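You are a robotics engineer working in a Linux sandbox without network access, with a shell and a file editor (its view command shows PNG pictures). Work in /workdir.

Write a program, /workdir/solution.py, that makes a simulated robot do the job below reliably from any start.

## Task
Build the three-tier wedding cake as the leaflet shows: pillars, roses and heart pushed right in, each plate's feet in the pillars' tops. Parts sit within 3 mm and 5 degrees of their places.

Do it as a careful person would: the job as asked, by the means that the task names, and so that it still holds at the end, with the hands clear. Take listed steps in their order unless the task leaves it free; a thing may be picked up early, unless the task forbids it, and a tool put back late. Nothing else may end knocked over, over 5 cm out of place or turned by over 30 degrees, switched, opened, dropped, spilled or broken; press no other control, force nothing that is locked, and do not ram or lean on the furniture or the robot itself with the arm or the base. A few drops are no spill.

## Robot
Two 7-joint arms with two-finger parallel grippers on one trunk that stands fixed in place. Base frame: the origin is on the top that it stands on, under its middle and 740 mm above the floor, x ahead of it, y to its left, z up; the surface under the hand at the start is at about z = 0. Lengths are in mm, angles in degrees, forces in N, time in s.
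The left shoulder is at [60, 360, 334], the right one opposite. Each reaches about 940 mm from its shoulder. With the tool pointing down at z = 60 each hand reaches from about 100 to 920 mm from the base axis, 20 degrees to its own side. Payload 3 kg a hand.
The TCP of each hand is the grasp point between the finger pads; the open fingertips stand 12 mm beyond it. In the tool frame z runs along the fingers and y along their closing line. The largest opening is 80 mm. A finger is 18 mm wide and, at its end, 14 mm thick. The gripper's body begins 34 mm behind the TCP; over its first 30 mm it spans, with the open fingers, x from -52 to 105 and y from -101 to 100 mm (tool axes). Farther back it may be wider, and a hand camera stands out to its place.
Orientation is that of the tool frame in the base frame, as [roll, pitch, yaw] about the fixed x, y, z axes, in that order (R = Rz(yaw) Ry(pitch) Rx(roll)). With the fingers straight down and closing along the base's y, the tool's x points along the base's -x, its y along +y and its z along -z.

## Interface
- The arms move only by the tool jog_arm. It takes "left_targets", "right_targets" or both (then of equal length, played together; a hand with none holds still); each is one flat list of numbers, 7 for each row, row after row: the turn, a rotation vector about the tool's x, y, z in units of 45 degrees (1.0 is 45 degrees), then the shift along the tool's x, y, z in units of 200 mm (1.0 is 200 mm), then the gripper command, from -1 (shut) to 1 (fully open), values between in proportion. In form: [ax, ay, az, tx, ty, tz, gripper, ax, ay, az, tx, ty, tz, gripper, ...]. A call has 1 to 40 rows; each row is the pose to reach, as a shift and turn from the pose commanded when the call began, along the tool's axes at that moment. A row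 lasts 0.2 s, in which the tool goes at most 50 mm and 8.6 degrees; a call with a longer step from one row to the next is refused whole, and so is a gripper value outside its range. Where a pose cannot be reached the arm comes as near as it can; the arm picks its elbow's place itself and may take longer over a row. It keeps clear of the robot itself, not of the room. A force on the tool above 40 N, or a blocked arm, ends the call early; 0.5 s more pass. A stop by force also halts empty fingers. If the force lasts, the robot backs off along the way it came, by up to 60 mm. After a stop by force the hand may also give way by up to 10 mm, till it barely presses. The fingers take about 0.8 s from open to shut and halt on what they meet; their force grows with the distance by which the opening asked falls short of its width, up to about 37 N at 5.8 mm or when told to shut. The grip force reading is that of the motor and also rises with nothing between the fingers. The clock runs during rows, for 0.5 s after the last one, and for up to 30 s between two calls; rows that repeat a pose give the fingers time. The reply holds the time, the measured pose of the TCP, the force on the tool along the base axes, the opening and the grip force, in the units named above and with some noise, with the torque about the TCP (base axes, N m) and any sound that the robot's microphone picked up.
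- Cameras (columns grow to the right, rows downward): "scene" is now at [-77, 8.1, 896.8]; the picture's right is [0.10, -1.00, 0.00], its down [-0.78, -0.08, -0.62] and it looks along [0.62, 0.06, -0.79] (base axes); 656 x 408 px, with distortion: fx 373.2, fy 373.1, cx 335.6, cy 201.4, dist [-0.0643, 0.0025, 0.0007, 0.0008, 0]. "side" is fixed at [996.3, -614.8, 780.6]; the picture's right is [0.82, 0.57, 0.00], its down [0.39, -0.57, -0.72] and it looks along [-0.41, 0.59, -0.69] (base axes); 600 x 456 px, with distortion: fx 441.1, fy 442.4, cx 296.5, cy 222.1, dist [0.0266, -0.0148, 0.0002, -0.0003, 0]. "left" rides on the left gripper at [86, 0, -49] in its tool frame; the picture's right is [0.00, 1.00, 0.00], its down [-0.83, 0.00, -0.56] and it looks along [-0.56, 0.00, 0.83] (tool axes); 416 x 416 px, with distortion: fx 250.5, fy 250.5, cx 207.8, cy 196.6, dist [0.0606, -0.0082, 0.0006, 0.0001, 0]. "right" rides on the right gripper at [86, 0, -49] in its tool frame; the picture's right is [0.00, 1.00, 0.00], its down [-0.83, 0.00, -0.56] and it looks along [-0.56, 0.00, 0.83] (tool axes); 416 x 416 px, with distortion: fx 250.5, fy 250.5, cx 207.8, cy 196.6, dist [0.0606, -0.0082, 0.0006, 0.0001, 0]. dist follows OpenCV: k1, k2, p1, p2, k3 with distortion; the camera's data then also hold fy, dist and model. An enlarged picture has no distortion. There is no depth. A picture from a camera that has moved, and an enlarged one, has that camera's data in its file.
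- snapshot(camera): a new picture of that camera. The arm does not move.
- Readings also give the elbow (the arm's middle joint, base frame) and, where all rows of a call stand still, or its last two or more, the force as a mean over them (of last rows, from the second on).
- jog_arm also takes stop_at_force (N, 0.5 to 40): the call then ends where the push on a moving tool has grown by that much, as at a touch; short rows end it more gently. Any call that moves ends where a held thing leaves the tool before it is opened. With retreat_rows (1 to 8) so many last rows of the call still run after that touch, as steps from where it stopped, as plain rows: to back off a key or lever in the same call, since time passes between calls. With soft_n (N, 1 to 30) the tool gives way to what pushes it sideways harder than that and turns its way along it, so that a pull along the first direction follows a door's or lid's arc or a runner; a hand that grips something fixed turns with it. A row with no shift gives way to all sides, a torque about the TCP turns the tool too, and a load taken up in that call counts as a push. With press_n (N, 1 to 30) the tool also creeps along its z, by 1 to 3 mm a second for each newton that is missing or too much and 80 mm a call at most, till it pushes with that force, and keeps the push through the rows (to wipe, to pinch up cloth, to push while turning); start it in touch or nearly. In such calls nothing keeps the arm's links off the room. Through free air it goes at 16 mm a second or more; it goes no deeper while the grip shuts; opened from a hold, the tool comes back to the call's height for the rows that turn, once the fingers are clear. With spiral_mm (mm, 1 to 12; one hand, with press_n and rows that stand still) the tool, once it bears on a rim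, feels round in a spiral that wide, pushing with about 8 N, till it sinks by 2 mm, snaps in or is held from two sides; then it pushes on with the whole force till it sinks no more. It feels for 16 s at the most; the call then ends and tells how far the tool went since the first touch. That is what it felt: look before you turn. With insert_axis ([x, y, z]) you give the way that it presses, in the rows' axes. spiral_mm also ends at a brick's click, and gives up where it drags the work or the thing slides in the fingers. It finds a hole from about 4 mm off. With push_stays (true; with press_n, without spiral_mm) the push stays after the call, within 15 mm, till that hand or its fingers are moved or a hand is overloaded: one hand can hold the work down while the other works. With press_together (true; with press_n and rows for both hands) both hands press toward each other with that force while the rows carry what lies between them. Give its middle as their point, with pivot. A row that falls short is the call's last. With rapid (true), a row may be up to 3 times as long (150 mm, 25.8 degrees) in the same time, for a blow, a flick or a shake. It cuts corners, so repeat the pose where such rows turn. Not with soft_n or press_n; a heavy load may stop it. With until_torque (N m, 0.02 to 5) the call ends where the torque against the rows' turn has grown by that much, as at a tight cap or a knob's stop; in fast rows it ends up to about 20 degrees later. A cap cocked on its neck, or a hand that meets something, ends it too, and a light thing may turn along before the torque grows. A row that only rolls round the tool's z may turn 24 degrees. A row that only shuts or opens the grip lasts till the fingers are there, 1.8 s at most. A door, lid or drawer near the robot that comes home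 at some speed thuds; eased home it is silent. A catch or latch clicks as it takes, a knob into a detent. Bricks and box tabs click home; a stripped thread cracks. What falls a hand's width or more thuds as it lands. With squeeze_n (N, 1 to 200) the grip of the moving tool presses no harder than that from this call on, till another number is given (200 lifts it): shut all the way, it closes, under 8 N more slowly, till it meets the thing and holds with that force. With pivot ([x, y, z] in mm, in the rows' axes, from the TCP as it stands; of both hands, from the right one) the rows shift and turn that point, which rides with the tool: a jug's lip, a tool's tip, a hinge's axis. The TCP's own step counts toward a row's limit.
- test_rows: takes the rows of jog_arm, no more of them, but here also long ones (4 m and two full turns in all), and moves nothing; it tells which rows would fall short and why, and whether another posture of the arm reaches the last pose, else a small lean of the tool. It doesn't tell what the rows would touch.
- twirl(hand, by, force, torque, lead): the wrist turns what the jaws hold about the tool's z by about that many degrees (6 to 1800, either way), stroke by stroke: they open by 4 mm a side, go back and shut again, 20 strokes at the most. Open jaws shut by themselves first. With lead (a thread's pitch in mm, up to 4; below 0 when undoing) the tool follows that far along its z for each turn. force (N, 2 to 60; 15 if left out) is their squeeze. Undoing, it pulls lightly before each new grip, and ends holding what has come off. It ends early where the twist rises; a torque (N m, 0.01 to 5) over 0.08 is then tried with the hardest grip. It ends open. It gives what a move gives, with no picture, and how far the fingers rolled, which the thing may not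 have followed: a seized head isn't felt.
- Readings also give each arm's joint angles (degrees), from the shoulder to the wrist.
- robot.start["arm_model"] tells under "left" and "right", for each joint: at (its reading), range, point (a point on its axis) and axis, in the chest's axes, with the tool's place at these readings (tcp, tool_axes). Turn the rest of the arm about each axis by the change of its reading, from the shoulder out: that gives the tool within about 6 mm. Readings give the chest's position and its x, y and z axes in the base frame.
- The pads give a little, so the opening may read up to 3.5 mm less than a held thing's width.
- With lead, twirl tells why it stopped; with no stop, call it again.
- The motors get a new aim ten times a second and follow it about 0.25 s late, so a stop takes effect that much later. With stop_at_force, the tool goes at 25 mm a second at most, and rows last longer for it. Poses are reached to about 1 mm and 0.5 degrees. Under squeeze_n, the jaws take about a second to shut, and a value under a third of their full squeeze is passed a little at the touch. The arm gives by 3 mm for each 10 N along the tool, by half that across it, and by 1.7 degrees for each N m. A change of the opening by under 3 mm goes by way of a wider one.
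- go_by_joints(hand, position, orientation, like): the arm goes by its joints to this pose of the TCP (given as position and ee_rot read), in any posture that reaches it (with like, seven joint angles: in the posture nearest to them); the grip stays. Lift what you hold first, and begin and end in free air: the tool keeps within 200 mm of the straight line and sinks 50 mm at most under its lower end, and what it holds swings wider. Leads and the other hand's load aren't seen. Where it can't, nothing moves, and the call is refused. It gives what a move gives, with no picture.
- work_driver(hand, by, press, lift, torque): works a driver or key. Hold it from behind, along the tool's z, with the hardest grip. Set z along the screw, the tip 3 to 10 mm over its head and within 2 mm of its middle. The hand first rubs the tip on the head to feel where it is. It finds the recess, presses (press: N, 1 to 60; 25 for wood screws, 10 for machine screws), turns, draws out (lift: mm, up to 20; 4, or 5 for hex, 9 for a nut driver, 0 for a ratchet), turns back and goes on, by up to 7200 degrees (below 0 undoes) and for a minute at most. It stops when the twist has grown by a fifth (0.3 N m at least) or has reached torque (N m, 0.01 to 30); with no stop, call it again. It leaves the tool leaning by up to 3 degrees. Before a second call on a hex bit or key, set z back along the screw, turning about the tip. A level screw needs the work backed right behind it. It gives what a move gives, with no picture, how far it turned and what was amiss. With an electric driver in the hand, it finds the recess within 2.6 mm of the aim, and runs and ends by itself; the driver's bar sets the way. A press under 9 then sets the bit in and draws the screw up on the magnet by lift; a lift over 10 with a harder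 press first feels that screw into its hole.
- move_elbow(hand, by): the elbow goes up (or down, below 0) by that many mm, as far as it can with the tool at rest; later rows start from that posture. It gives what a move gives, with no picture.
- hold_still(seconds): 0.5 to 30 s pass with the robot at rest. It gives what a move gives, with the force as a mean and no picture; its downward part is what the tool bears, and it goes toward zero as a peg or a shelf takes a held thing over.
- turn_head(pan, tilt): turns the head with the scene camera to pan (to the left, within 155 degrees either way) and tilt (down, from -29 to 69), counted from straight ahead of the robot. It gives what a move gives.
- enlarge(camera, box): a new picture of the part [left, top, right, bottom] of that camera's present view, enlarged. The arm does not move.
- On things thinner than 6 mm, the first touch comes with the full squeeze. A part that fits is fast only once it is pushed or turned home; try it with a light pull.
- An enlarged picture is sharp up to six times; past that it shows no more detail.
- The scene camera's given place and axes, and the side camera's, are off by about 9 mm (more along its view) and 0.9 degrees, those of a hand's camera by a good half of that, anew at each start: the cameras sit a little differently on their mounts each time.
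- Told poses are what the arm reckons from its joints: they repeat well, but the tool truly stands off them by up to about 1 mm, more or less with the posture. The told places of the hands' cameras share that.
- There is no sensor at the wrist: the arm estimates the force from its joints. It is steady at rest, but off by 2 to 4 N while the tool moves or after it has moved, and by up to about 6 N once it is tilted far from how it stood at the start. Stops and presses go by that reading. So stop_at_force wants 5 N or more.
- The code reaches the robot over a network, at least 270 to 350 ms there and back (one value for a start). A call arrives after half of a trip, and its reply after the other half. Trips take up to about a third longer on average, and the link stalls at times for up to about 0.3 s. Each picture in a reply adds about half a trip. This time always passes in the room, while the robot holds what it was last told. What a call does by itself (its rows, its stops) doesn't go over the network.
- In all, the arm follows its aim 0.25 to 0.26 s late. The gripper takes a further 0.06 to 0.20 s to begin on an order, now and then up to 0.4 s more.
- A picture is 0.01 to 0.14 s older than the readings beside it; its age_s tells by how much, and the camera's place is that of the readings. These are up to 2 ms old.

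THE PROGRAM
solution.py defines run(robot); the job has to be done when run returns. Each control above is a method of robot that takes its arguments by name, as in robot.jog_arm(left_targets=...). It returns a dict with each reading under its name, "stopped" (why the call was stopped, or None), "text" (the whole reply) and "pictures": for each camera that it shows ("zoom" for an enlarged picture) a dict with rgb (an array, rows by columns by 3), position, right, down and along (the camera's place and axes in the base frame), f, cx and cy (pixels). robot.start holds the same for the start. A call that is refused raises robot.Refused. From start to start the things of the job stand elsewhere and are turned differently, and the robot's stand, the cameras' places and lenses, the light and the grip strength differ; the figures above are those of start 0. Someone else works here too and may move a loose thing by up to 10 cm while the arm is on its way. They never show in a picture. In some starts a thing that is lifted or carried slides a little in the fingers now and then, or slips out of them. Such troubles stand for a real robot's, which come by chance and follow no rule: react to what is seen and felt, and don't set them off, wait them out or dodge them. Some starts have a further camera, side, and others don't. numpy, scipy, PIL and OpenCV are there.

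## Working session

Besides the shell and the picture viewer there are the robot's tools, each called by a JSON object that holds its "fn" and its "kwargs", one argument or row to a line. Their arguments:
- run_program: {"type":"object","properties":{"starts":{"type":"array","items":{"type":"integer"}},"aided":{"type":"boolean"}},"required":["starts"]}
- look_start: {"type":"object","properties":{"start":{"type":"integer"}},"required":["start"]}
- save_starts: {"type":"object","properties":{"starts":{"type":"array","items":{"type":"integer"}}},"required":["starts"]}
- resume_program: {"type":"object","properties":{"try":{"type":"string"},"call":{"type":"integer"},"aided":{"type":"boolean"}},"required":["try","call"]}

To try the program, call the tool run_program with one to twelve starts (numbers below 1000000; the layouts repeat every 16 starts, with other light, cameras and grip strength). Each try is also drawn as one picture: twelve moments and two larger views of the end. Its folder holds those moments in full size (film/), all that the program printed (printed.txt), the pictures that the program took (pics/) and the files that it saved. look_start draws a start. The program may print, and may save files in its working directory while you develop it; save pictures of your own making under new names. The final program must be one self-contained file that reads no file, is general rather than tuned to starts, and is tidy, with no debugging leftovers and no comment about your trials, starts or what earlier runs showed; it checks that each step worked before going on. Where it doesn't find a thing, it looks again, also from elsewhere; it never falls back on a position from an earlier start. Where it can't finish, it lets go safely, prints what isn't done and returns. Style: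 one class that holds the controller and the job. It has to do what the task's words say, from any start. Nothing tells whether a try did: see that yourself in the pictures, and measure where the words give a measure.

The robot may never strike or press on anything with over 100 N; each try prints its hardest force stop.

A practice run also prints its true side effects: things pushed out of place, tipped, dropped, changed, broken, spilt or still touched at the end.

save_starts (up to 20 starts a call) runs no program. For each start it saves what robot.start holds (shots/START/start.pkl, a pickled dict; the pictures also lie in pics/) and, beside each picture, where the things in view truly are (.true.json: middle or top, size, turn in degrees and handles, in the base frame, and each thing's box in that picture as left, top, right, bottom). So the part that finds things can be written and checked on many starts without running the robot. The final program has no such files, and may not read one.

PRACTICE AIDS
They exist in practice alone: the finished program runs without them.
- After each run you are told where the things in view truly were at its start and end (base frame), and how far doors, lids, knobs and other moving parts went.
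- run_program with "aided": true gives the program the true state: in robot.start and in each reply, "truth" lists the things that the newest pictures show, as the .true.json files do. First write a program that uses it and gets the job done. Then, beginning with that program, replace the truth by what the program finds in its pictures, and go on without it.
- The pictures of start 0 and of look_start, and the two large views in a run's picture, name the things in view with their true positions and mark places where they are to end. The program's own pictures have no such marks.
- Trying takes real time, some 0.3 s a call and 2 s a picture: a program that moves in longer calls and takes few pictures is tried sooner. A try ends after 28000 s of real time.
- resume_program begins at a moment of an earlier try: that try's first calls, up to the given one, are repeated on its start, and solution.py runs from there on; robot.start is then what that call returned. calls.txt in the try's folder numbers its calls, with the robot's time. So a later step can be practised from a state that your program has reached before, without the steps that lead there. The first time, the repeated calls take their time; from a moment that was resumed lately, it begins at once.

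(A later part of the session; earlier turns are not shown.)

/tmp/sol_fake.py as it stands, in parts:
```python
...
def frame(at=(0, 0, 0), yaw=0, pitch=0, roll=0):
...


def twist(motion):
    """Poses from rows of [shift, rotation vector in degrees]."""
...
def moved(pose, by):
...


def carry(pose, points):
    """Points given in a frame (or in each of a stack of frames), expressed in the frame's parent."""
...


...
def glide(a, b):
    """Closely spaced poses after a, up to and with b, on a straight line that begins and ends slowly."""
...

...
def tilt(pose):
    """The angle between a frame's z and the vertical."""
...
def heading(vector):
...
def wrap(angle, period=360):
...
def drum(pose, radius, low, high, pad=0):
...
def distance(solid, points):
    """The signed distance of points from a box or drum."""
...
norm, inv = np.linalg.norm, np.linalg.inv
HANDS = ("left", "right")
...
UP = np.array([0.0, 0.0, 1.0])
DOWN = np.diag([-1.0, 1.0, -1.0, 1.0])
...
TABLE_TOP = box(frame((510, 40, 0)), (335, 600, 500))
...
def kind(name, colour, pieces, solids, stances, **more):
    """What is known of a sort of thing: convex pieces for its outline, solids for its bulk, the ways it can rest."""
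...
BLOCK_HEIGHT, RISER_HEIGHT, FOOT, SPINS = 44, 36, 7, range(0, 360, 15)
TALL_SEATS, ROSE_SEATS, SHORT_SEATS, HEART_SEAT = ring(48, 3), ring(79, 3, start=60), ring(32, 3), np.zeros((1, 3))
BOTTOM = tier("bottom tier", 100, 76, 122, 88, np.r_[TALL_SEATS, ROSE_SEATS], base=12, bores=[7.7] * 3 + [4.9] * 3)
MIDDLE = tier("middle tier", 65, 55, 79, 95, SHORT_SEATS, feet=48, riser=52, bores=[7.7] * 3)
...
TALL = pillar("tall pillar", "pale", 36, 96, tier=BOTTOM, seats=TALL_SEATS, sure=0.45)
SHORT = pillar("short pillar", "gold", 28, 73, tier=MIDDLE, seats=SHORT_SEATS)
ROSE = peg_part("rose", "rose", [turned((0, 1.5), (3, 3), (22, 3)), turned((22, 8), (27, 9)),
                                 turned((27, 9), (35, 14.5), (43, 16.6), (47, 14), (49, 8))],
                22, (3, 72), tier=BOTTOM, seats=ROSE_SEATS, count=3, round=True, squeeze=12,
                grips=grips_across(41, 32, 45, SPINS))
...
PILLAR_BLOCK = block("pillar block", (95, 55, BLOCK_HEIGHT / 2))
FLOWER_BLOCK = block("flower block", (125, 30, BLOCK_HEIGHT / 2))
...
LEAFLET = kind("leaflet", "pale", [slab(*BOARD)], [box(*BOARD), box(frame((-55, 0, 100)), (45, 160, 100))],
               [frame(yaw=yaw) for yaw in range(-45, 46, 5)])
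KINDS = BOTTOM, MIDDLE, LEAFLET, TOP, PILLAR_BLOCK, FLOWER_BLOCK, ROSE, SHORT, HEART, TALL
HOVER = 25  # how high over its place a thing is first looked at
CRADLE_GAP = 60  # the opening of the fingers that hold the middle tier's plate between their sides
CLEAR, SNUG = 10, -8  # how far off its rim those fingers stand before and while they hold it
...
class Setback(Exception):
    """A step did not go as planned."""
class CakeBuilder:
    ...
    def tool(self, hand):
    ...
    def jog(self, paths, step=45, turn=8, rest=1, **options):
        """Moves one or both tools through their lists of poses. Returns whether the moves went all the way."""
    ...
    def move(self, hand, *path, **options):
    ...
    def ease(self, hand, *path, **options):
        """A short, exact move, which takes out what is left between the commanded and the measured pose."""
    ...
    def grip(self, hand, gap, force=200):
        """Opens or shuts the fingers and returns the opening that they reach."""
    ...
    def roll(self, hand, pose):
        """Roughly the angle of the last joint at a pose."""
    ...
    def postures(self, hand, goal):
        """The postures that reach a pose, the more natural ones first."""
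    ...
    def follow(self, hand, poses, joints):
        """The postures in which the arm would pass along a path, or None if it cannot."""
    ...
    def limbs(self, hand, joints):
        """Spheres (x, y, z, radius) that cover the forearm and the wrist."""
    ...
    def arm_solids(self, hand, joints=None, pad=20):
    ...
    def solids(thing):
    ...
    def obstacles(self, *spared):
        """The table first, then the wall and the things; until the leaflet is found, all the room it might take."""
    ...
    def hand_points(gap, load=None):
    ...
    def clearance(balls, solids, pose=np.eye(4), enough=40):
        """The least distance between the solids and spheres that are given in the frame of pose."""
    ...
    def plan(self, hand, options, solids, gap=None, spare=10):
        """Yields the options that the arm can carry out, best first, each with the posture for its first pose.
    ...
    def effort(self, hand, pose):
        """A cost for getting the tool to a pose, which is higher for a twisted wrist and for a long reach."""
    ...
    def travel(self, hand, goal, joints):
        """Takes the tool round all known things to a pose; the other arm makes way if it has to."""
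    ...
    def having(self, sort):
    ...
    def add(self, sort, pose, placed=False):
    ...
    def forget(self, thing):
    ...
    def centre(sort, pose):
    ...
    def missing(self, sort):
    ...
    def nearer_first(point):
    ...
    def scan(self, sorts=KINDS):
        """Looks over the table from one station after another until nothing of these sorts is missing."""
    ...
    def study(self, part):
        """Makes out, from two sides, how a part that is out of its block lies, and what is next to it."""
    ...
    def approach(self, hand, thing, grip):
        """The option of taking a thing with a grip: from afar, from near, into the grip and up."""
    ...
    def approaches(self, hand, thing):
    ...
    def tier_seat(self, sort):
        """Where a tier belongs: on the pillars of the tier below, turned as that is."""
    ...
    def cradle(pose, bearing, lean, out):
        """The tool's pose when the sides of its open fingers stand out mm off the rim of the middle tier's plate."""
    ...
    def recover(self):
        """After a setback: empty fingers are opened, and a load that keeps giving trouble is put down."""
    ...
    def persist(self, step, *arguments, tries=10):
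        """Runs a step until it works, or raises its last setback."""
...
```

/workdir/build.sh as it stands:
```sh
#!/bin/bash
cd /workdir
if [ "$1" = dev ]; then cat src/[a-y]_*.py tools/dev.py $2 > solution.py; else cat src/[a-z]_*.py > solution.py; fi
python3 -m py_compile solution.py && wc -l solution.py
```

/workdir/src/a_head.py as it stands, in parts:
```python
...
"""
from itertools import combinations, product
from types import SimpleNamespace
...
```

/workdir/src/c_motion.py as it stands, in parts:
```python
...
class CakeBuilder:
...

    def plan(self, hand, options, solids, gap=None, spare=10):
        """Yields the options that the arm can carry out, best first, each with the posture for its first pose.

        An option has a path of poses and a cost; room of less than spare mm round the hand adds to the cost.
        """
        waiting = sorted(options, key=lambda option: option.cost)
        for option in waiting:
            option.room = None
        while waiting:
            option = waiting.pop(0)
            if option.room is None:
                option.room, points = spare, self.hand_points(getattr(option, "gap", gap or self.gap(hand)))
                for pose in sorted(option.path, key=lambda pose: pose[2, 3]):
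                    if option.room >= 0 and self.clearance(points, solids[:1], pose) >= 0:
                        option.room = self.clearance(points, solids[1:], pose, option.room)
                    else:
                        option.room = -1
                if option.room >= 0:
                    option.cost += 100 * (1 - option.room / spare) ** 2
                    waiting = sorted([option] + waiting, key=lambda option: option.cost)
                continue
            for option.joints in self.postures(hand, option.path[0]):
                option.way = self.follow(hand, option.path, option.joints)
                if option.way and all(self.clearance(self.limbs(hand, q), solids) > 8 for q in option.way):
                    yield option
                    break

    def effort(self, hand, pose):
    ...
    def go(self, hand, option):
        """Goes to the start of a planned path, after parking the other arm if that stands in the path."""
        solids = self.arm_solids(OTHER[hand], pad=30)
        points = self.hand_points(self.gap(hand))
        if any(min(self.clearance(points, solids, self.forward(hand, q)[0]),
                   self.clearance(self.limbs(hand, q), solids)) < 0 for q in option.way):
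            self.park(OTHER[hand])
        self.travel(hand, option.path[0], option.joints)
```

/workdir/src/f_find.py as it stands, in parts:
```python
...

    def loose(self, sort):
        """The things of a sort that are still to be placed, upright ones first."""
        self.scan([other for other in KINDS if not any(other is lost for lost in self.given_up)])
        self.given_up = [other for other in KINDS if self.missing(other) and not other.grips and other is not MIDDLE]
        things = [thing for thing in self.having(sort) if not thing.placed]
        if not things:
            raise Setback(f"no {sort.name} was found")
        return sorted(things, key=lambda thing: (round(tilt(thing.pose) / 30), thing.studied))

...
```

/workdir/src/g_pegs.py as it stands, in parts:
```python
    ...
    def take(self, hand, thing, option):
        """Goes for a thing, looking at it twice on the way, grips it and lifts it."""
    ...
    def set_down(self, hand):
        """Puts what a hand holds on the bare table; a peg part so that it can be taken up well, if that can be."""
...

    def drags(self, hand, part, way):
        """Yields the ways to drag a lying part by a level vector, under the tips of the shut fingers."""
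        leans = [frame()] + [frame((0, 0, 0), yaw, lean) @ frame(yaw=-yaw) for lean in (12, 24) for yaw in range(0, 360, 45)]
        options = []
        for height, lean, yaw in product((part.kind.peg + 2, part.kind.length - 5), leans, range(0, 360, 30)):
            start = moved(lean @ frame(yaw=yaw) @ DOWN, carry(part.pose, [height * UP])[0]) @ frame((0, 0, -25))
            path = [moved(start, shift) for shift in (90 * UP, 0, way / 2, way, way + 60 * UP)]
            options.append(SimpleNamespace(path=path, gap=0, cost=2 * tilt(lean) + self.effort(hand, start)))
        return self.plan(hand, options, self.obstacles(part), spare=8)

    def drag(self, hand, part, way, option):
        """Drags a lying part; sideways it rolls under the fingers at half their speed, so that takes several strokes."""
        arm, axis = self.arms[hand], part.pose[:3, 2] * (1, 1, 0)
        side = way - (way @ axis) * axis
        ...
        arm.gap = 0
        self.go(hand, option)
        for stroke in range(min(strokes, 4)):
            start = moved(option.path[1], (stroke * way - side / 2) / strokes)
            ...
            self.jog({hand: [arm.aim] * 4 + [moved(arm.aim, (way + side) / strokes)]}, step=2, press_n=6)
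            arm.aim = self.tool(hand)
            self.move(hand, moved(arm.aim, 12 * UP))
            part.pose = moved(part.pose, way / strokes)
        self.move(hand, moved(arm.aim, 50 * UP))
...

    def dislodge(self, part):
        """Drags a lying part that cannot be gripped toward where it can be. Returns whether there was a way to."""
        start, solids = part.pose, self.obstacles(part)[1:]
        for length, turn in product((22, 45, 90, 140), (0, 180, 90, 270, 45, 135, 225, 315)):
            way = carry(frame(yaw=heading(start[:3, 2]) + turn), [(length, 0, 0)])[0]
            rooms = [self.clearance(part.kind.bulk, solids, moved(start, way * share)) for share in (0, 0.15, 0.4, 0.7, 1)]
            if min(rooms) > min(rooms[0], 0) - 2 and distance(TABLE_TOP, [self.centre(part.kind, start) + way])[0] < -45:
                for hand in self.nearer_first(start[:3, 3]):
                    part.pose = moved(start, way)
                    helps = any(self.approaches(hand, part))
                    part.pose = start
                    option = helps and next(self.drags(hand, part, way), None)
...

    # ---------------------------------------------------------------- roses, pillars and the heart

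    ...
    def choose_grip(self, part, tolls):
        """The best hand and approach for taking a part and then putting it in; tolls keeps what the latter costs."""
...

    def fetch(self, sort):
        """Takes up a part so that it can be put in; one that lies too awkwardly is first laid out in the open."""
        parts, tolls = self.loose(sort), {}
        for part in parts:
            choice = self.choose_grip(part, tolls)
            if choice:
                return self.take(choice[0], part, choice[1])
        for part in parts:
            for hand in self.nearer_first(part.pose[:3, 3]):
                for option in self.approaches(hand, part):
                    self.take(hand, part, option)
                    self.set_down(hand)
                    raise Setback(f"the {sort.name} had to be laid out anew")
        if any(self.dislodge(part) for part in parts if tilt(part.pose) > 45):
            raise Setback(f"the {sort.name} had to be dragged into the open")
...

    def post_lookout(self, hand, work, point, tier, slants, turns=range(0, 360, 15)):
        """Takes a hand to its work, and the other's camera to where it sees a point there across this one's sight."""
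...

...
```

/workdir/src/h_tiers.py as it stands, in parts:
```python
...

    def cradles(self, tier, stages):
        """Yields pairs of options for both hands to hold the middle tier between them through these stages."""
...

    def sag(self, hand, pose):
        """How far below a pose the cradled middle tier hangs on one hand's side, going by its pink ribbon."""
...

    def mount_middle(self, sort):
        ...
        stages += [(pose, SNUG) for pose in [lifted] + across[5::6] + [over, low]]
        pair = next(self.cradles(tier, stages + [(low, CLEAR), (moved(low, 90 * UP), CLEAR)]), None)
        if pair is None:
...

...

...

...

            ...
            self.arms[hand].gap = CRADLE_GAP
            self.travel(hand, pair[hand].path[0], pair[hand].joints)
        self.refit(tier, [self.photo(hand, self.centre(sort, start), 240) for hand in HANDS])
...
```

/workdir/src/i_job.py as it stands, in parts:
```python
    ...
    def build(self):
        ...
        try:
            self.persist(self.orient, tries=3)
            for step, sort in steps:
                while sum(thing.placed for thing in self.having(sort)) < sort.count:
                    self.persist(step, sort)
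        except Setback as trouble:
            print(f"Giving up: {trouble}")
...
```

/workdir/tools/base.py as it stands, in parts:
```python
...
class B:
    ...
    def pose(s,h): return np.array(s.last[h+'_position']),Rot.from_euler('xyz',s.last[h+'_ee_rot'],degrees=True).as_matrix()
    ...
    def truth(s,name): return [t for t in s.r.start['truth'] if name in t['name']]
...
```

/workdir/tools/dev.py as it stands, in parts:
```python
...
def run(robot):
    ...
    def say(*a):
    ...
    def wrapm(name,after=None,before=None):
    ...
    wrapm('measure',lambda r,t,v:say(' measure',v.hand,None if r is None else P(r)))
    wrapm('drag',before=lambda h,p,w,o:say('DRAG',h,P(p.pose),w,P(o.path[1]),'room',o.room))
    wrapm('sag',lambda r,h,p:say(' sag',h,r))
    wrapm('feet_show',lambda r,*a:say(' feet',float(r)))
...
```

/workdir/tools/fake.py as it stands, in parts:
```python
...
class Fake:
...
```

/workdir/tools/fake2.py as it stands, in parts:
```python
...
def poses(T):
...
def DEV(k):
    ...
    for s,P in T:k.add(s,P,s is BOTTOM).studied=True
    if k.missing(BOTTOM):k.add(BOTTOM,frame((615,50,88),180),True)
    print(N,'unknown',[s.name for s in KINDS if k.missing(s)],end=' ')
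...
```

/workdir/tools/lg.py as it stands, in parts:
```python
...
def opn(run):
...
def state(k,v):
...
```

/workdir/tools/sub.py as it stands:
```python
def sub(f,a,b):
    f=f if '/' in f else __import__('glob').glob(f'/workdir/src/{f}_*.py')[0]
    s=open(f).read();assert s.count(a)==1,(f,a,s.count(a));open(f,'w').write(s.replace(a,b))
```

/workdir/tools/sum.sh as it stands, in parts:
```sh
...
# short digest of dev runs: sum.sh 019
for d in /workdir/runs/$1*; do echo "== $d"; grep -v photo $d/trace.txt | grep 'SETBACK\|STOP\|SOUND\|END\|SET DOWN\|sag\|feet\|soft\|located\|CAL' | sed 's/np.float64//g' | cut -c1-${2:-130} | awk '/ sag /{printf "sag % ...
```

View /workdir/shots/15/pics/000_scene.png

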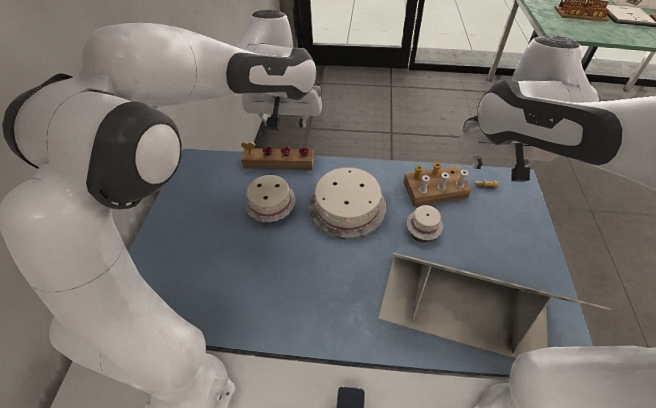

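```bash
cd /workdir && ./build.sh dev && cat > /tmp/t15.py <<'E'
src=open('/workdir/tools/fake2.py').read().split('def DEV')[0]
exec(src)
N=int(sys.argv[1])
k=CakeBuilder(Fake(N,M))
for s,P in poses(truth(N)):
    if s not in [] and not(s is ROSE or s is TALL):k.add(s,P,s is BOTTOM)
if not k.having(LEAFLET):k.add(LEAFLET,frame((312,-283,0),-12))
C=k.having(BOTTOM)[0].pose
for r in ROSE_SEATS:k.add(ROSE,C@frame(r-22*UP),True)
for r in TALL_SEATS:k.add(TALL,C@frame(r-36*UP),True)
tier=k.having(MIDDLE)[0];start=tier.pose;seat=k.tier_seat(MIDDLE)
lifted, over = moved(start, (seat[2, 3] + HOVER - start[2, 3]) * UP), moved(seat, HOVER * UP)
raised, low, across = moved(start, 15 * UP), moved(seat, (FOOT + 1) * UP), glide(lifted, over)
stages = [(moved(start, 90 * UP), CLEAR), (moved(start, 40 * UP), CLEAR), (start, CLEAR), (start, SNUG)]
stages += [(pose, SNUG) for pose in [lifted] + across[5::6] + [over, low]]+ [(low, CLEAR), (moved(low, 90 * UP), CLEAR)]
sol=k.obstacles(tier);pts=k.hand_points(60)
for lean in (24,14):
  for b in range(0,360,10):
    line_='%d world %4d '%(lean,wrap(b+heading(start[:3,0])));ok=0
    for h,side in zip(HANDS,(b,b+180)):
        path=[k.cradle(p,side,lean,o) for p,o in stages]
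        cl=min(k.clearance(pts,sol,p) for p in path);res=[]
        for q in k.postures(h,path[0]):
            w=k.follow(h,path,q);res.append('nofollow' if not w else round(min(k.clearance(k.limbs(h,x),sol) for x in w)))
        line_+=' | %s cl %.0f %s'%(h[0],cl,res);ok+=cl>-5
    if ok==2:print(line_)
E
python3 /tmp/t15.py 15
```

```text
1652 solution.py
14 world -177  | l cl 20 [40, 40, 40] | r cl 13 []
14 world -167  | l cl 14 [40, 40, 40] | r cl 13 []
14 world  -27  | l cl -3 [40, 40, 40] | r cl 10 []
14 world  -17  | l cl 13 [40, 40, 40] | r cl 10 ['nofollow', 'nofollow', 'nofollow']
14 world   -7  | l cl 13 [40, 40, 40] | r cl 14 [40, 40, 40]
14 world    2  | l cl 13 [40, 40, 40] | r cl 20 [40, 40, 40]
14 world   12  | l cl 13 [40, 40, 40] | r cl 14 [40, 40, 40]
14 world  153  | l cl 10 [40, 40, 40] | r cl -3 []
14 world  163  | l cl 10 [40, 40, 40] | r cl 13 []
14 world  173  | l cl 14 [40, 40, 40] | r cl 13 []
```

```bash
cd /workdir && python3 - <<'E'
s=open('/tmp/t15.py').read()
s=s[:s.index('for lean in')]+'''
for lean in (24,19,14):
  for b in range(0,360,10):
    W=wrap(b+heading(start[:3,0]))
    if not -30<W<40:continue
    line_='%d world %4d '%(lean,W);ways=[]
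    for h,side in zip(HANDS,(b,b+180)):
        path=[k.cradle(p,side,lean,o) for p,o in stages]
        cl=min((k.clearance(pts,k.solids(t),p),t.kind.name,i) for i,p in enumerate(path) for t in k.things if t is not tier);res=[];ws=[]
        for q in k.postures(h,path[0]):
            w=k.follow(h,path,q);res.append('nofollow' if not w else round(min(k.clearance(k.limbs(h,x),sol) for x in w)))
            if w:ws.append([w[int(i)] for i in np.linspace(0,len(w)-1,10)])
        line_+=' | %s cl %.0f %s %d %s'%(h[0],*cl,res);ways.append(ws)
    print(line_,[round(min(k.clearance(k.limbs("left", l), k.arm_solids("right", r, 0), enough=70) for l,r in zip(a,b_))) for a in ways[0] for b_ in ways[1]])
'''
open('/tmp/t15.py','w').write(s)
E
python3 /tmp/t15.py 15
```

```text
24 world  -27  | l cl -9 flower block 2 ['nofollow', 'nofollow', 'nofollow'] | r cl 9 tall pillar 9 [] []
24 world  -17  | l cl -9 flower block 2 ['nofollow', 'nofollow', 'nofollow'] | r cl 9 tall pillar 9 [40, 39, 40] []
24 world   -7  | l cl -9 flower block 2 ['nofollow', 'nofollow', 'nofollow'] | r cl 14 tall pillar 9 [40, 40, 40] []
24 world    2  | l cl -9 flower block 2 ['nofollow', 'nofollow', 'nofollow'] | r cl 20 tall pillar 7 [25, 18, 40] []
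24 world   12  | l cl -9 flower block 2 [40, 40, 40] | r cl 14 tall pillar 9 [4, 6, 31] [47, 47, 47, 62, 62, 62, 16, 16, 16]
24 world   22  | l cl -14 heart 2 [40, 40, 40] | r cl 9 tall pillar 9 [-5, 8, 23] [64, 64, 64, 70, 70, 70, 33, 33, 33]
24 world   32  | l cl -17 heart 2 [40, 40, 40] | r cl 8 bottom tier 3 [0, 13, 27] [70, 70, 70, 70, 70, 70, 46, 46, 46]
19 world  -27  | l cl -3 bottom tier 2 ['nofollow', 'nofollow', 'nofollow'] | r cl 9 tall pillar 9 [] []
19 world  -17  | l cl 2 flower block 2 ['nofollow', 'nofollow', 'nofollow'] | r cl 10 tall pillar 9 [40, 30, 40] []
19 world   -7  | l cl 2 flower block 2 [40, 40, 40] | r cl 14 tall pillar 9 [40, 40, 40] [-33, -33, -33, -13, -13, -13, -51, -51, -51]
19 world    2  | l cl 2 flower block 2 [40, 40, 40] | r cl 20 tall pillar 7 [40, 34, 40] [3, 3, 3, 18, 18, 18, -29, -29, -29]
19 world   12  | l cl 2 flower block 2 [40, 40, 40] | r cl 14 tall pillar 9 [32, 21, 40] [23, 23, 23, 32, 32, 32, -2, -2, -2]
19 world   22  | l cl -12 heart 2 [40, 40, 40] | r cl 10 tall pillar 9 [25, 16, 40] [32, 32, 32, 39, 39, 39, 13, 13, 13]
19 world   32  | l cl -16 heart 2 [40, 40, 40] | r cl 8 bottom tier 3 [28, 20, 40] [42, 42, 42, 52, 52, 52, 26, 26, 26]
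14 world  -27  | l cl -3 bottom tier 2 [40, 40, 40] | r cl 10 tall pillar 9 [] []
14 world  -17  | l cl 13 flower block 2 [40, 40, 40] | r cl 10 tall pillar 9 ['nofollow', 'nofollow', 'nofollow'] []
14 world   -7  | l cl 13 flower block 2 [40, 40, 40] | r cl 14 tall pillar 9 [40, 40, 40] [-43, -43, -43, -28, -28, -28, -76, -76, -76]
14 world    2  | l cl 13 flower block 2 [40, 40, 40] | r cl 20 tall pillar 7 [40, 40, 40] [-23, -23, -23, -15, -15, -15, -50, -50, -50]
14 world   12  | l cl 13 flower block 2 [40, 40, 40] | r cl 14 tall pillar 9 [40, 40, 40] [-13, -13, -13, -5, -5, -5, -29, -29, -29]
14 world   22  | l cl -7 heart 2 [40, 40, 40] | r cl 10 tall pillar 9 [40, 36, 40] [-2, -2, -2, 2, 2, 2, -15, -15, -15]
14 world   32  | l cl -9 heart 2 [40, 40, 40] | r cl 8 bottom tier 3 [40, 38, 40] [4, 4, 4, 16, 16, 16, -8, -8, -8]
```

```bash
cd /workdir && cat > /tmp/ed.py <<'E'
from sub import sub
sub('c','''    def plan(self, hand, options, solids, gap=None, spare=10):
        """Yields the options that the arm can carry out, best first, each with the posture for its first pose.
''','''    def plan(self, hand, options, solids, gap=None, spare=10, every_posture=False):
        """Yields the options that the arm can carry out, best first, each with the postures along its path.
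''')
sub('c','''            for option.joints in self.postures(hand, option.path[0]):
                option.way = self.follow(hand, option.path, option.joints)
                if option.way and all(self.clearance(self.limbs(hand, q), solids) > 8 for q in option.way):
                    yield option
                    break
''','''            for joints in self.postures(hand, option.path[0]):
                way = self.follow(hand, option.path, joints)
                if way and all(self.clearance(self.limbs(hand, q), solids) > 8 for q in way):
                    yield SimpleNamespace(**vars(option), way=way)
                    if not every_posture:
                        break
''')
sub('c','self.travel(hand, option.path[0], option.joints)','self.travel(hand, option.path[0], option.way[0])')
sub('h','pair[hand].path[0], pair[hand].joints)','pair[hand].path[0], pair[hand].way[0])')
s=open('src/h_tiers.py').read()
a=s.index('    def cradles(');b=s.index('    def sag(')
s=s[:a]+'''    def best_cradle(self, tier, stages):
        """The best options, by hand, for both hands to hold the middle tier between them through these stages."""
        pairs = []
        for lean, bearing in product((24, 21.5, 19, 16), range(0, 360, 6)):
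            if -25 < wrap(bearing + heading(tier.pose[:3, 0]) - 90) + 90 < 205:
                pairs.append([])
                for hand, side in zip(HANDS, (bearing, bearing + 180)):
                    path = [self.cradle(pose, side, lean, out) for pose, out in stages]
                    cost = (24 - lean) ** 2 + max(abs(self.roll(hand, path[1]) + 45) - 110, 0)
                    pairs[-1].append(SimpleNamespace(path=path, side=side, lean=lean, cost=cost))
        solids, least, best = self.obstacles(tier), np.inf, None
        for pair in sorted(pairs, key=lambda pair: pair[0].cost + pair[1].cost):
            if pair[0].cost + pair[1].cost >= least:
                break
            plans = [self.plan(hand, [option], solids, CRADLE_GAP, 15, True) for hand, option in zip(HANDS, pair)]
            for (i, left), (j, right) in product(*map(enumerate, plans)):
                ways = [[option.way[int(n)] for n in np.linspace(0, len(option.way) - 1, 10)] for option in (left, right)]
                room = min(self.clearance(self.limbs("left", one), self.arm_solids("right", two, 0), enough=70)
                           for one, two in zip(*ways))
                cost = left.cost + right.cost + (70 - room) ** 2 / 40 + 20 * (bool(i) + bool(j))
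                if room > 15 and cost < least:
                    least, best = cost, {"left": left, "right": right}
        return best

'''+s[b:]
s=s.replace('next(self.cradles(tier, stages + [(low, CLEAR), (moved(low, 90 * UP), CLEAR)]), None)','self.best_cradle(tier, stages + [(low, CLEAR), (moved(low, 90 * UP), CLEAR)])')
open('src/h_tiers.py','w').write(s)
sub('g','''        for stroke in range(min(strokes, 4)):''','''        for stroke in range(min(strokes, 3)):''')
sub('g','''            arm.aim = self.tool(hand)
            self.move(hand, moved(arm.aim, 12 * UP))
''','''            self.jog({hand: [moved(arm.aim, 14 * UP)]}, rest=2)
            arm.aim = self.tool(hand)
''')
sub('g','''                    helps = any(self.approaches(hand, part))
''','''                    helps = any(option.room > 8 for option in islice(self.approaches(hand, part), 4))
''')
sub('g','product((22, 45, 90, 140), (0,','product((22, 34, 65, 100, 140), (0,')
sub('a','import combinations, product','import combinations, islice, product')
sub('tools/dev.py',"    wrapm('sag'","    wrapm('best_cradle',lambda r,t,*a:say('CRADLE',r and [(o.lean,wrap(o.side+heading(t.pose[:3,0])).round(),round(o.room),o.way[0].round()) for o in r.values()]))\n    wrapm('sag'")
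E
PYTHONPATH=$PYTHONPATH:tools python3 /tmp/ed.py && ./build.sh dev && sed -i "s/    if k.missing(BOTTOM):/    if k.missing(LEAFLET):k.add(LEAFLET,frame((300,-283,0)))\n    if k.missing(BOTTOM):/" tools/fake2.py && (python3 tools/fake2.py 15 5 8 > /tmp/a.txt & python3 tools/fake2.py 11 10 6 > /tmp/b.txt; wait) ; cat /tmp/a.txt /tmp/b.txt | uniq -c; grep -h "CRADLE\|DRAG\|TAKE.*None" /tmp/f{15,5,8,11,10,6}/trace.txt | sed 's/np.float64//g;s/array//g' | cut -c1-200
```

```text
1654 solution.py
      1 15 unknown ['pillar block'] The cake is built.
      1   sim 498 s, real 42 s, calls 173
      1 5 unknown ['pillar block'] The cake is built.
      1   sim 462 s, real 42 s, calls 170
      1 8 unknown ['flower block'] Setback: the short pillar cannot be reached
      9 Setback: no short pillar was found
      1 Giving up: no short pillar was found
      1 Not done: short pillar, top tier, heart
      1   sim 339 s, real 33 s, calls 124
      1 11 unknown ['flower block'] The cake is built.
      1   sim 466 s, real 28 s, calls 172
      1 10 unknown ['flower block'] Setback: the tall pillar had to be dragged into the open
      1 Setback: the tall pillar had to be laid out anew
      1 The cake is built.
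      1   sim 558 s, real 41 s, calls 192
      1 6 unknown ['pillar block', 'flower block'] The cake is built.
      1   sim 468 s, real 31 s, calls 171
189/31 #133 CRADLE [(19, (15.0), 2, ([   2.,   37.,    1.,   93.,    5.,   68., -165.])), (19, (-165.0), 13, ([ 58.,  46.,  -2.,  84., -19.,  37.,  55.]))]
190/29 #133 CRADLE [(19, (29.0), 2, ([  -4.,   31.,    1.,  104.,    9.,   63., -159.])), (19, (-151.0), 11, ([ 58.,  45.,  -1.,  88., -15.,  32.,  40.]))]
188/15 #132 CRADLE [(24, (38.0), 15, ([  -9.,   22.,    1.,  119.,   13.,   61., -159.])), (24, (-142.0), 13, ([ 82.,  44., -23.,  98.,  10.,  20.,  21.]))]
193/17 #134 CRADLE [(24, (38.0), 15, ([  -6.,   24.,    2.,  115.,   14.,   62., -156.])), (24, (-142.0), 15, ([ 62.,  37.,  -4., 103., -19.,  18.,  38.]))]
151/18 #107 DRAG right [ 712.9 -126.    13.8] t91.0 y-163.0 [-62.16 -19.     0.  ] [ 618.7 -145.4   35.1] t156.0 y-61.3 room 7.01
184/20 #118 TAKE right tall pillar [ 650.7 -145.    13.8] t91.0 y-163.0 None slope 25.02 room 10
269/27 #161 CRADLE [(24, (15.0), 15, ([   3.,   32.,    1.,  103.,    8.,   69., -165.])), (24, (-165.0), 13, ([ 63.,  38.,  -5.,  99., -30.,  28.,  69.]))]
188/19 #132 CRADLE [(24, (28.0), 15, ([  -3.,   29.,    1.,  108.,   10.,   66., -160.])), (24, (-152.0), 13, ([ 62.,  40.,  -4.,  97., -24.,  24.,  52.]))]
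```

```bash
cd /workdir && cat > /tmp/t8.py <<'E'
from lg import *
import time
k,L=opn('019_start8')
v=L['views'][108];state(k,v)
part=[t for t in k.having(SHORT) if not t.placed][0]
print(k.arms['left'].limits)
def diag(part):
  for hand in HANDS:
    sol=k.obstacles(part);R=[]
    for g in part.kind.grips:
        if (part.pose@g.tool)[2,2]>=-0.5:continue
        o=k.approach(hand,part,g);pts=k.hand_points(g.opening)
        tb=min(k.clearance(pts,sol[:1],p) for p in o.path)
        if tb<0:continue
        ob=min([k.clearance(pts,sol[1:],p) for p in o.path])
        if ob>0 and o.slope<12:
            print(' ',hand,g.width,'slope %.0f'%o.slope,'xdir %.0f'%heading(o.path[3][:3,0]),'roll %.0f'%k.roll(hand,o.path[3]),'room %.1f'%ob,[len(list(k.postures(hand,p))) for p in o.path],[round(norm(p[:3,3]-210*p[:3,2]-k.arms[hand].points[1])) for p in o.path])
P=part.pose
for d in (22,34):
    part.pose=moved(P,d*np.array([0.974,-0.227,0]));print(d);diag(part)
E
PYTHONPATH=$PYTHONPATH:tools python3 /tmp/t8.py
```

```text
[[-159.  -94. -159.   11. -159.  -28. -204.]
 [ 159.   94.  159.  169.  159.  174.  114.]]
22
  left 45 slope 5 xdir -13 roll -168 room 4.4 [3, 3, 3, 3, 3] [795, 796, 796, 796, 792]
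  left 45 slope 10 xdir -13 roll -168 room 10.4 [0, 0, 0, 0, 0] [818, 820, 817, 816, 811]
  right 45 slope 5 xdir -13 roll -138 room 4.4 [0, 0, 0, 0, 0] [818, 819, 819, 820, 816]
  right 45 slope 10 xdir -13 roll -138 room 10.4 [0, 0, 0, 0, 0] [836, 837, 836, 835, 831]
34
  left 45 slope 5 xdir -13 roll -168 room 4.4 [3, 3, 3, 3, 3] [760, 761, 765, 769, 765]
  left 45 slope 0 xdir -13 roll -168 room 10.6 [3, 3, 3, 3, 3] [784, 785, 786, 788, 784]
  left 45 slope 5 xdir -13 roll -168 room 16.3 [3, 3, 3, 1, 3] [807, 808, 808, 808, 804]
  left 45 slope 10 xdir -13 roll -168 room 14.5 [0, 0, 0, 0, 0] [830, 831, 829, 828, 823]
  right 45 slope 5 xdir -13 roll -138 room 4.4 [3, 3, 3, 3, 3] [791, 792, 796, 799, 795]
  right 45 slope 0 xdir -13 roll -138 room 10.6 [0, 0, 0, 0, 0] [809, 810, 812, 814, 810]
  right 45 slope 5 xdir -13 roll -138 room 16.3 [0, 0, 0, 0, 0] [827, 828, 828, 829, 825]
  right 45 slope 10 xdir -13 roll -138 room 14.5 [0, 0, 0, 0, 0] [845, 846, 845, 844, 840]
```

```bash
cd /workdir && python3 - <<'E'
s=open('src/g_pegs.py').read()
a=s.index('            if min(rooms) > min(rooms[0], 0) - 2');b=s.index('    # ---------------------------------------------------------------- roses, pillars')
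s=s[:a]+'''            if min(rooms) < min(rooms[0], 0) - 2 or distance(TABLE_TOP, [self.centre(part.kind, start) + way])[0] > -45:
                continue
            part.pose = moved(start, way)
            helps = any(option.room > 8 for hand in HANDS for option in islice(self.approaches(hand, part), 6))
            part.pose = start
            for hand in self.nearer_first(start[:3, 3]) if helps else []:
                for option in self.drags(hand, part, way):
                    self.drag(hand, part, way, option)
                    return True
        return False

'''+s[b:]
open('src/g_pegs.py','w').write(s)
E
./build.sh dev; cat > /tmp/t8.py <<'E'
from lg import *
import time
k,L=opn('019_start8')
v=L['views'][108];state(k,v)
part=[t for t in k.having(SHORT) if not t.placed][0]
k.drag=lambda h,p,w,o:print(h,w,o.room,tilt(o.path[1]),o.path[1][:3,3])
P=part.pose
for i in range(6):
    part.pose=moved(P,np.r_[np.random.randn(2),0])@twist([0,0,0,np.random.randn(),0,0]);t=time.time();print(k.dislodge(part),time.time()-t)
E
PYTHONPATH=$PYTHONPATH:tools python3 /tmp/t8.py;python3 tools/fake2.py 8 | uniq -c;  grep -h "DRAG\|TAKE.*None" /tmp/f8/trace.txt | sed 's/np.float64//g;s/array//g' | cut -c1-200
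```

```text
1654 solution.py
left [ 31.7  136.36   0.  ] 1.6168106036091423 167.99999999999997 [747.2   53.48  38.81]
True 10.066382884979248
False 9.391066074371338
False 9.129369497299194
left [ 31.7  136.36   0.  ] 2.472759103701648 167.99999999999997 [748.03  53.61  39.41]
True 10.134938478469849
False 13.23548936843872
False 13.232658386230469
      1 8 unknown ['flower block'] Setback: the short pillar cannot be reached
      9 Setback: no short pillar was found
      1 Giving up: no short pillar was found
      1 Not done: short pillar, top tier, heart
      1   sim 339 s, real 33 s, calls 124
```

```bash
cd /workdir && python3 - <<'E'
s=open('src/g_pegs.py').read()
a=s.index('    def drags(');b=s.index('    # ---------------------------------------------------------------- roses, pillars')
s=s[:a]+'''    def stroke(self, part, pose, step, side):
        """A hand and its option for dragging a part that lies at a pose by one step, under the shut fingertips.

        side is the share of the step across the part, which rolls that way at half the fingers' speed.
        """
        leans = [frame()] + [frame((0, 0, 0), yaw, lean) @ frame(yaw=-yaw) for lean in (9, 22) for yaw in range(0, 360, 45)]
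        for hand in self.nearer_first(pose[:3, 3]):
            options = []
            for height, lean, yaw in product((part.kind.peg + 2, part.kind.length - 5), leans, range(0, 360, 20)):
                spot = carry(pose, [height * UP])[0] - side / 2
                start = moved(lean @ frame(yaw=yaw) @ DOWN, spot) @ frame((0, 0, -25))
                path = [moved(start, shift) for shift in (50 * UP, 10 * UP, 0, step + side, step + side + 50 * UP)]
                options.append(SimpleNamespace(path=path, gap=0, cost=2 * tilt(lean) + self.effort(hand, start)))
            for option in self.plan(hand, options, self.obstacles(part), spare=8):
                return hand, option
        return None

    def drag(self, part, way):
        """Drags a lying part along a level vector, or the first part of it. Returns whether the hands can."""
        axis, strokes = part.pose[:3, 2] * (1, 1, 0), []
        side = way - (way @ axis) * axis
        count = 1 + int(max(norm(side) / 12, norm(way) / 55))
        for number in range(count):
            strokes.append(self.stroke(part, moved(part.pose, way * number / count), way / count, side / count))
            if strokes[-1] is None:
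                return False
        for hand, option in strokes[:3]:
            arm, (_, near, start, end, _) = self.arms[hand], option.path
            arm.gap = 0
            self.go(hand, option)
            self.ease(hand, near)
            self.ease(hand, start, step=2, stop_at_force=6)
            self.jog({hand: [arm.aim] * 4 + [moved(arm.aim, (end - start)[:3, 3])]}, step=2, press_n=6)
            self.jog({hand: [moved(arm.aim, 50 * UP)]}, step=15, rest=2)
            arm.aim, part.pose = self.tool(hand), moved(part.pose, way / count)
        self.study(part)
        return True

    def dislodge(self, part):
        """Drags a lying part that cannot be gripped toward where it can be. Returns whether there was a way to."""
        start, solids = part.pose, self.obstacles(part)[1:]
        for length, turn in product((22, 34, 65, 100, 140), (0, 180, 90, 270, 45, 135, 225, 315)):
            way = carry(frame(yaw=heading(start[:3, 2]) + turn), [(length, 0, 0)])[0]
            rooms = [self.clearance(part.kind.bulk, solids, moved(start, way * share)) for share in (0, 0.15, 0.4, 0.7, 1)]
            if min(rooms) > min(rooms[0], 0) - 2 and distance(TABLE_TOP, [self.centre(part.kind, start) + way])[0] < -45:
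                part.pose = moved(start, way)
                helps = any(option.room > 8 for hand in HANDS for option in islice(self.approaches(hand, part), 6))
                part.pose = start
                if helps and self.drag(part, way):
                    return True
        return False

'''+s[b:]
open('src/g_pegs.py','w').write(s)
s=open('tools/dev.py').read()
s=s.replace("    wrapm('drag',before=lambda h,p,w,o:say('DRAG',h,P(p.pose),w,P(o.path[1]),'room',o.room))\n","    wrapm('drag',before=lambda p,w:say('DRAG',P(p.pose),w))\n    wrapm('stroke',lambda r,*a:say(' stroke',r and (r[0],P(r[1].path[2]),round(r[1].room))))\n")
open('tools/dev.py','w').write(s)
E
./build.sh dev; cat > /tmp/t8.py <<'E'
from lg import *
import time
k,L=opn('019_start8')
v=L['views'][108];state(k,v)
part=[t for t in k.having(SHORT) if not t.placed][0]
class D(Exception):pass
def go(h,o):raise D
k.go=go;st=k.stroke
def s2(*a):
    r=st(*a);print('  ',a[2].round(),r and (r[0],round(r[1].room),round(tilt(r[1].path[0]))));return r
k.stroke=s2
P=part.pose
for i in range(5):
    part.pose=moved(P,np.r_[np.random.randn(2),0])@twist([0,0,0,0,np.random.randn(),0]);t=time.time()
    try:k.dislodge(part);print('no')
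    except D:print('ok')
E
PYTHONPATH=$PYTHONPATH:tools python3 /tmp/t8.py
```

```text
1662 solution.py
   [10. 45.  0.] None
no
   [11. 45.  0.] None
no
   [ 9. 46.  0.] None
no
   [ 9. 46.  0.] None
no
   [11. 45.  0.] None
no
```

```bash
cd /workdir && cat > /tmp/t8.py <<'E'
from lg import *
import time
k,L=opn('019_start8')
v=L['views'][108];state(k,v)
part=[t for t in k.having(SHORT) if not t.placed][0]
start=part.pose;solids=k.obstacles(part)[1:]
for length in 22,34,45,65:
  for turn in 270,225,315:
    way = carry(frame(yaw=heading(start[:3, 2]) + turn), [(length, 0, 0)])[0]
    rooms = [k.clearance(part.kind.bulk, solids, moved(start, way * share)) for share in (0, 0.15, 0.4, 0.7, 1)]
    part.pose=moved(start,way)
    print(length,turn,np.round(rooms),distance(TABLE_TOP, [k.centre(part.kind, start) + way]).round(),[(h[0],o.grip.width,round(o.slope),round(o.room)) for h in HANDS for o in islice(k.approaches(h,part),4)])
    part.pose=start
side=np.array([0.974,-0.227,0])*11
for n in range(3):
    r=k.stroke(part,moved(start,side*n),side,side);print(r and (r[0],r[1].room,tilt(r[1].path[0]),heading(r[1].path[0][:3,0])))
E
PYTHONPATH=$PYTHONPATH:tools python3 /tmp/t8.py
```

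```text
22 270 [-0.  3.  8. 15. 21.] [-91.] []
22 225 [-0.  2.  7. 13. 18.] [-100.] []
22 315 [-0.  2.  5.  9. 14.] [-93.] []
34 270 [-0.  5. 13. 23. 33.] [-79.] []
34 225 [-0.  4. 11. 20. 24.] [-94.] []
34 315 [-0.  3.  8. 15. 22.] [-83.] []
45 270 [-0.  6. 18. 31. 40.] [-68.] []
45 225 [-0.  5. 15. 25. 16.] [-88.] [('r', 11.8, 15, 1)]
45 315 [-0.  4. 11. 20. 30.] [-74.] []
65 270 [-0.  9. 25. 40. 40.] [-49.] []
65 225 [-0.  8. 22. 16.  2.] [-78.] [('r', 11.8, 0, 5), ('r', 11.8, 0, 3), ('r', 45, 15, 3), ('r', 45, 20, 1)]
65 315 [-0.  6. 17. 30. 40.] [-57.] []
None
('right', np.float64(2.4999486013440695), np.float64(170.99999999999997), np.float64(-39.937996209141836))
('right', np.float64(5.003168586929869), np.float64(158.00000000000003), np.float64(100.7676317302189))
```

```bash
cd /workdir && python3 - <<'E'
s=open('src/g_pegs.py').read()
a=s.index('    def dislodge(');b=s.index('    # ---------------------------------------------------------------- roses, pillars')
s=s[:a]+'''    def elbow_room(self, part):
        """The most room that a hand would have round it in taking a part; -1 if it cannot."""
        return max([option.room for hand in HANDS for option in islice(self.approaches(hand, part), 5)], default=-1)

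    def shift(self, part):
        """Lays an awkward part out in the open, or drags it toward where it can be gripped. Returns whether it could."""
        for hand in self.nearer_first(part.pose[:3, 3]):
            for option in self.approaches(hand, part):
                self.take(hand, part, option)
                self.set_down(hand)
                return True
        start, solids, ways = part.pose, self.obstacles(part)[1:], []
        for length, turn in product((22, 34, 65, 100, 140), range(0, 360, 45)) if tilt(start) > 45 else []:
            way = carry(frame(yaw=heading(start[:3, 2]) + turn), [(length, 0, 0)])[0]
            rooms = [self.clearance(part.kind.bulk, solids, moved(start, way * share)) for share in (0, 0.15, 0.4, 0.7, 1)]
            if min(rooms) > min(rooms[0], 0) - 2 and distance(TABLE_TOP, [self.centre(part.kind, start) + way])[0] < -45:
                part.pose = moved(start, way)
                room, part.pose = self.elbow_room(part), start
                if room > 2:
                    ways.append((length - 15 * room, way))
        return any(self.drag(part, way) for _, way in sorted(ways, key=lambda entry: entry[0]))

    def make_room(self):
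        """Moves the parts that lie where the arms could not get at them past the finished cake."""
        for _ in range(8):
            self.survey()
            cake, fixtures = self.having(BOTTOM)[0].pose, self.fixtures
            self.fixtures = fixtures + [drum(cake, 97, 0, 30), drum(cake, 80, 0, 165)]
            parts = [part for part in self.things if part.kind.peg and not part.placed and tilt(part.pose) > 45
                     and norm((part.pose - cake)[:2, 3]) < 280 and self.elbow_room(part) < 4]
            self.fixtures = fixtures
            if not any(map(self.shift, parts)):
                break

'''+s[b:]
a=s.index('    def fetch(');b=s.index('    def post_lookout(')
s=s[:a]+'''    def fetch(self, sort):
        """Takes up a part so that it can be put in; one that lies too awkwardly is first laid out in the open."""
        for _ in range(6):
            parts, tolls = self.loose(sort), {}
            for part in parts:
                choice = self.choose_grip(part, tolls)
                if choice:
                    return self.take(choice[0], part, choice[1])
            if not any(map(self.shift, parts)):
                self.forget(parts[0])
                break
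        raise Setback(f"the {sort.name} cannot be reached")

'''+s[b:]
open('src/g_pegs.py','w').write(s)
E
cat > /tmp/ed.py <<'E'
from sub import sub
sub('f','''    def loose(self, sort):
        """The things of a sort that are still to be placed, upright ones first."""
        self.scan([other for other in KINDS if not any(other is lost for lost in self.given_up)])
        self.given_up = [other for other in KINDS if self.missing(other) and not other.grips and other is not MIDDLE]
''','''    def survey(self):
        """Looks for whatever is missing; a block or the leaflet that a whole scan did not show is not sought again."""
        self.scan([sort for sort in KINDS if not any(sort is lost for lost in self.given_up)])
        self.given_up = [sort for sort in (LEAFLET, PILLAR_BLOCK, FLOWER_BLOCK) if self.missing(sort)]

    def loose(self, sort):
        """The things of a sort that are still to be placed, upright ones first."""
        self.survey()
''')
sub('i','''            self.persist(self.orient, tries=3)
''','''            self.persist(self.orient, tries=3)
            with suppress(Setback):
                self.persist(self.make_room, tries=4)
                self.recover()
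''')
sub('a','from itertools','from contextlib import suppress\nfrom itertools')
sub('i','''                self.persist(self.make_room, tries=4)
                self.recover()
''','''                self.persist(self.make_room, tries=4)
''')
sub('tools/randlie.py','k.dislodge(part)','k.shift(part)')
E
PYTHONPATH=$PYTHONPATH:tools python3 /tmp/ed.py && ./build.sh dev &&  (python3 tools/fake2.py 8 > /tmp/a.txt & python3 tools/fake2.py 14 10 > /tmp/b.txt; wait) ; cat /tmp/a.txt /tmp/b.txt | uniq -c; grep -h "stroke\|DRAG\|TAKE.*t[6-9]\|SET DOWN" /tmp/f{8,14,10}/trace.txt | sed 's/np.float64//g;s/array//g' | cut -c1-200
```

```text
1684 solution.py
      1 8 unknown ['flower block'] The cake is built.
      1   sim 595 s, real 42 s, calls 205
      1 14 unknown ['flower block'] The cake is built.
      1   sim 554 s, real 35 s, calls 197
      1 10 unknown ['flower block'] The cake is built.
      1   sim 562 s, real 47 s, calls 196
0/11 #1 DRAG [722.1 -11.5  13.6] t91.0 y71.0 [ 32.15 -11.07   0.  ]
0/12 #1  stroke ('right', '[729.3  15.9  37.8] t171.0 y119.8', 3)
0/13 #1  stroke ('right', '[737.2   5.6  36.3] t158.0 y100.8', 1)
0/14 #1  stroke ('right', '[748.   11.3  38.1] t180.0 y-60.0', 0)
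68/16 #25 TAKE right short pillar [754.3 -22.6  13.6] t91.0 y71.0 None slope 5.10 room 7.92
89/17 #34 SET DOWN right
439/38 #239 TAKE right short pillar [ 537.3 -280.4   13.5] t91.0 y-102.0 (75, 3.6, 17.5) slope 16.00 room 10
0/2 #1 TAKE right short pillar [ 686.3 -110.3    3.7] t67.0 y106.0 (90, 8, 17.5) slope 23.00 room 3.43
13/2 #9 SET DOWN right
169/16 #119 TAKE right tall pillar [ 612.1 -165.6   14.7] t92.0 y132.0 None slope 2.00 room 10
182/16 #127 SET DOWN right
196/18 #133 TAKE right tall pillar [ 449.6 -418.9   13.5] t91.0 y-102.0 (62, 8, 17.5) slope 29.00 room 10
368/29 #208 TAKE right short pillar [ 597.3 -370.4   13.5] t91.0 y-102.0 (75, 3.6, 17.5) slope 16.00 room 10
405/31 #231 TAKE right short pillar [ 762.4 -339.    14.9] t93.0 y-115.0 (75, 3.6, 17.5) slope 18.00 room 10
0/11 #1 DRAG [ 712.9 -126.    13.8] t91.0 y-163.0 [-62.16 -19.     0.  ]
0/11 #1  stroke ('right', '[ 625.9 -148.7   36.9] t171.0 y-100.1', 6)
0/12 #1  stroke ('right', '[ 645.5 -142.7   37.9] t171.0 y-120.3', 5)
184/25 #121 TAKE right tall pillar [ 650.7 -145.    13.8] t91.0 y-163.0 None slope 25.02 room 10
201/26 #130 SET DOWN right
214/27 #136 TAKE right tall pillar [ 629.6 -388.9   13.5] t91.0 y-102.0 (62, 8, 17.5) slope 29.00 room 10
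364/37 #189 TAKE right short pillar [ 790.  -290.    16.5] t0.0 y95.0 (np.int64(-15), 3.6, 17.5) slope 15.00 room 10
```

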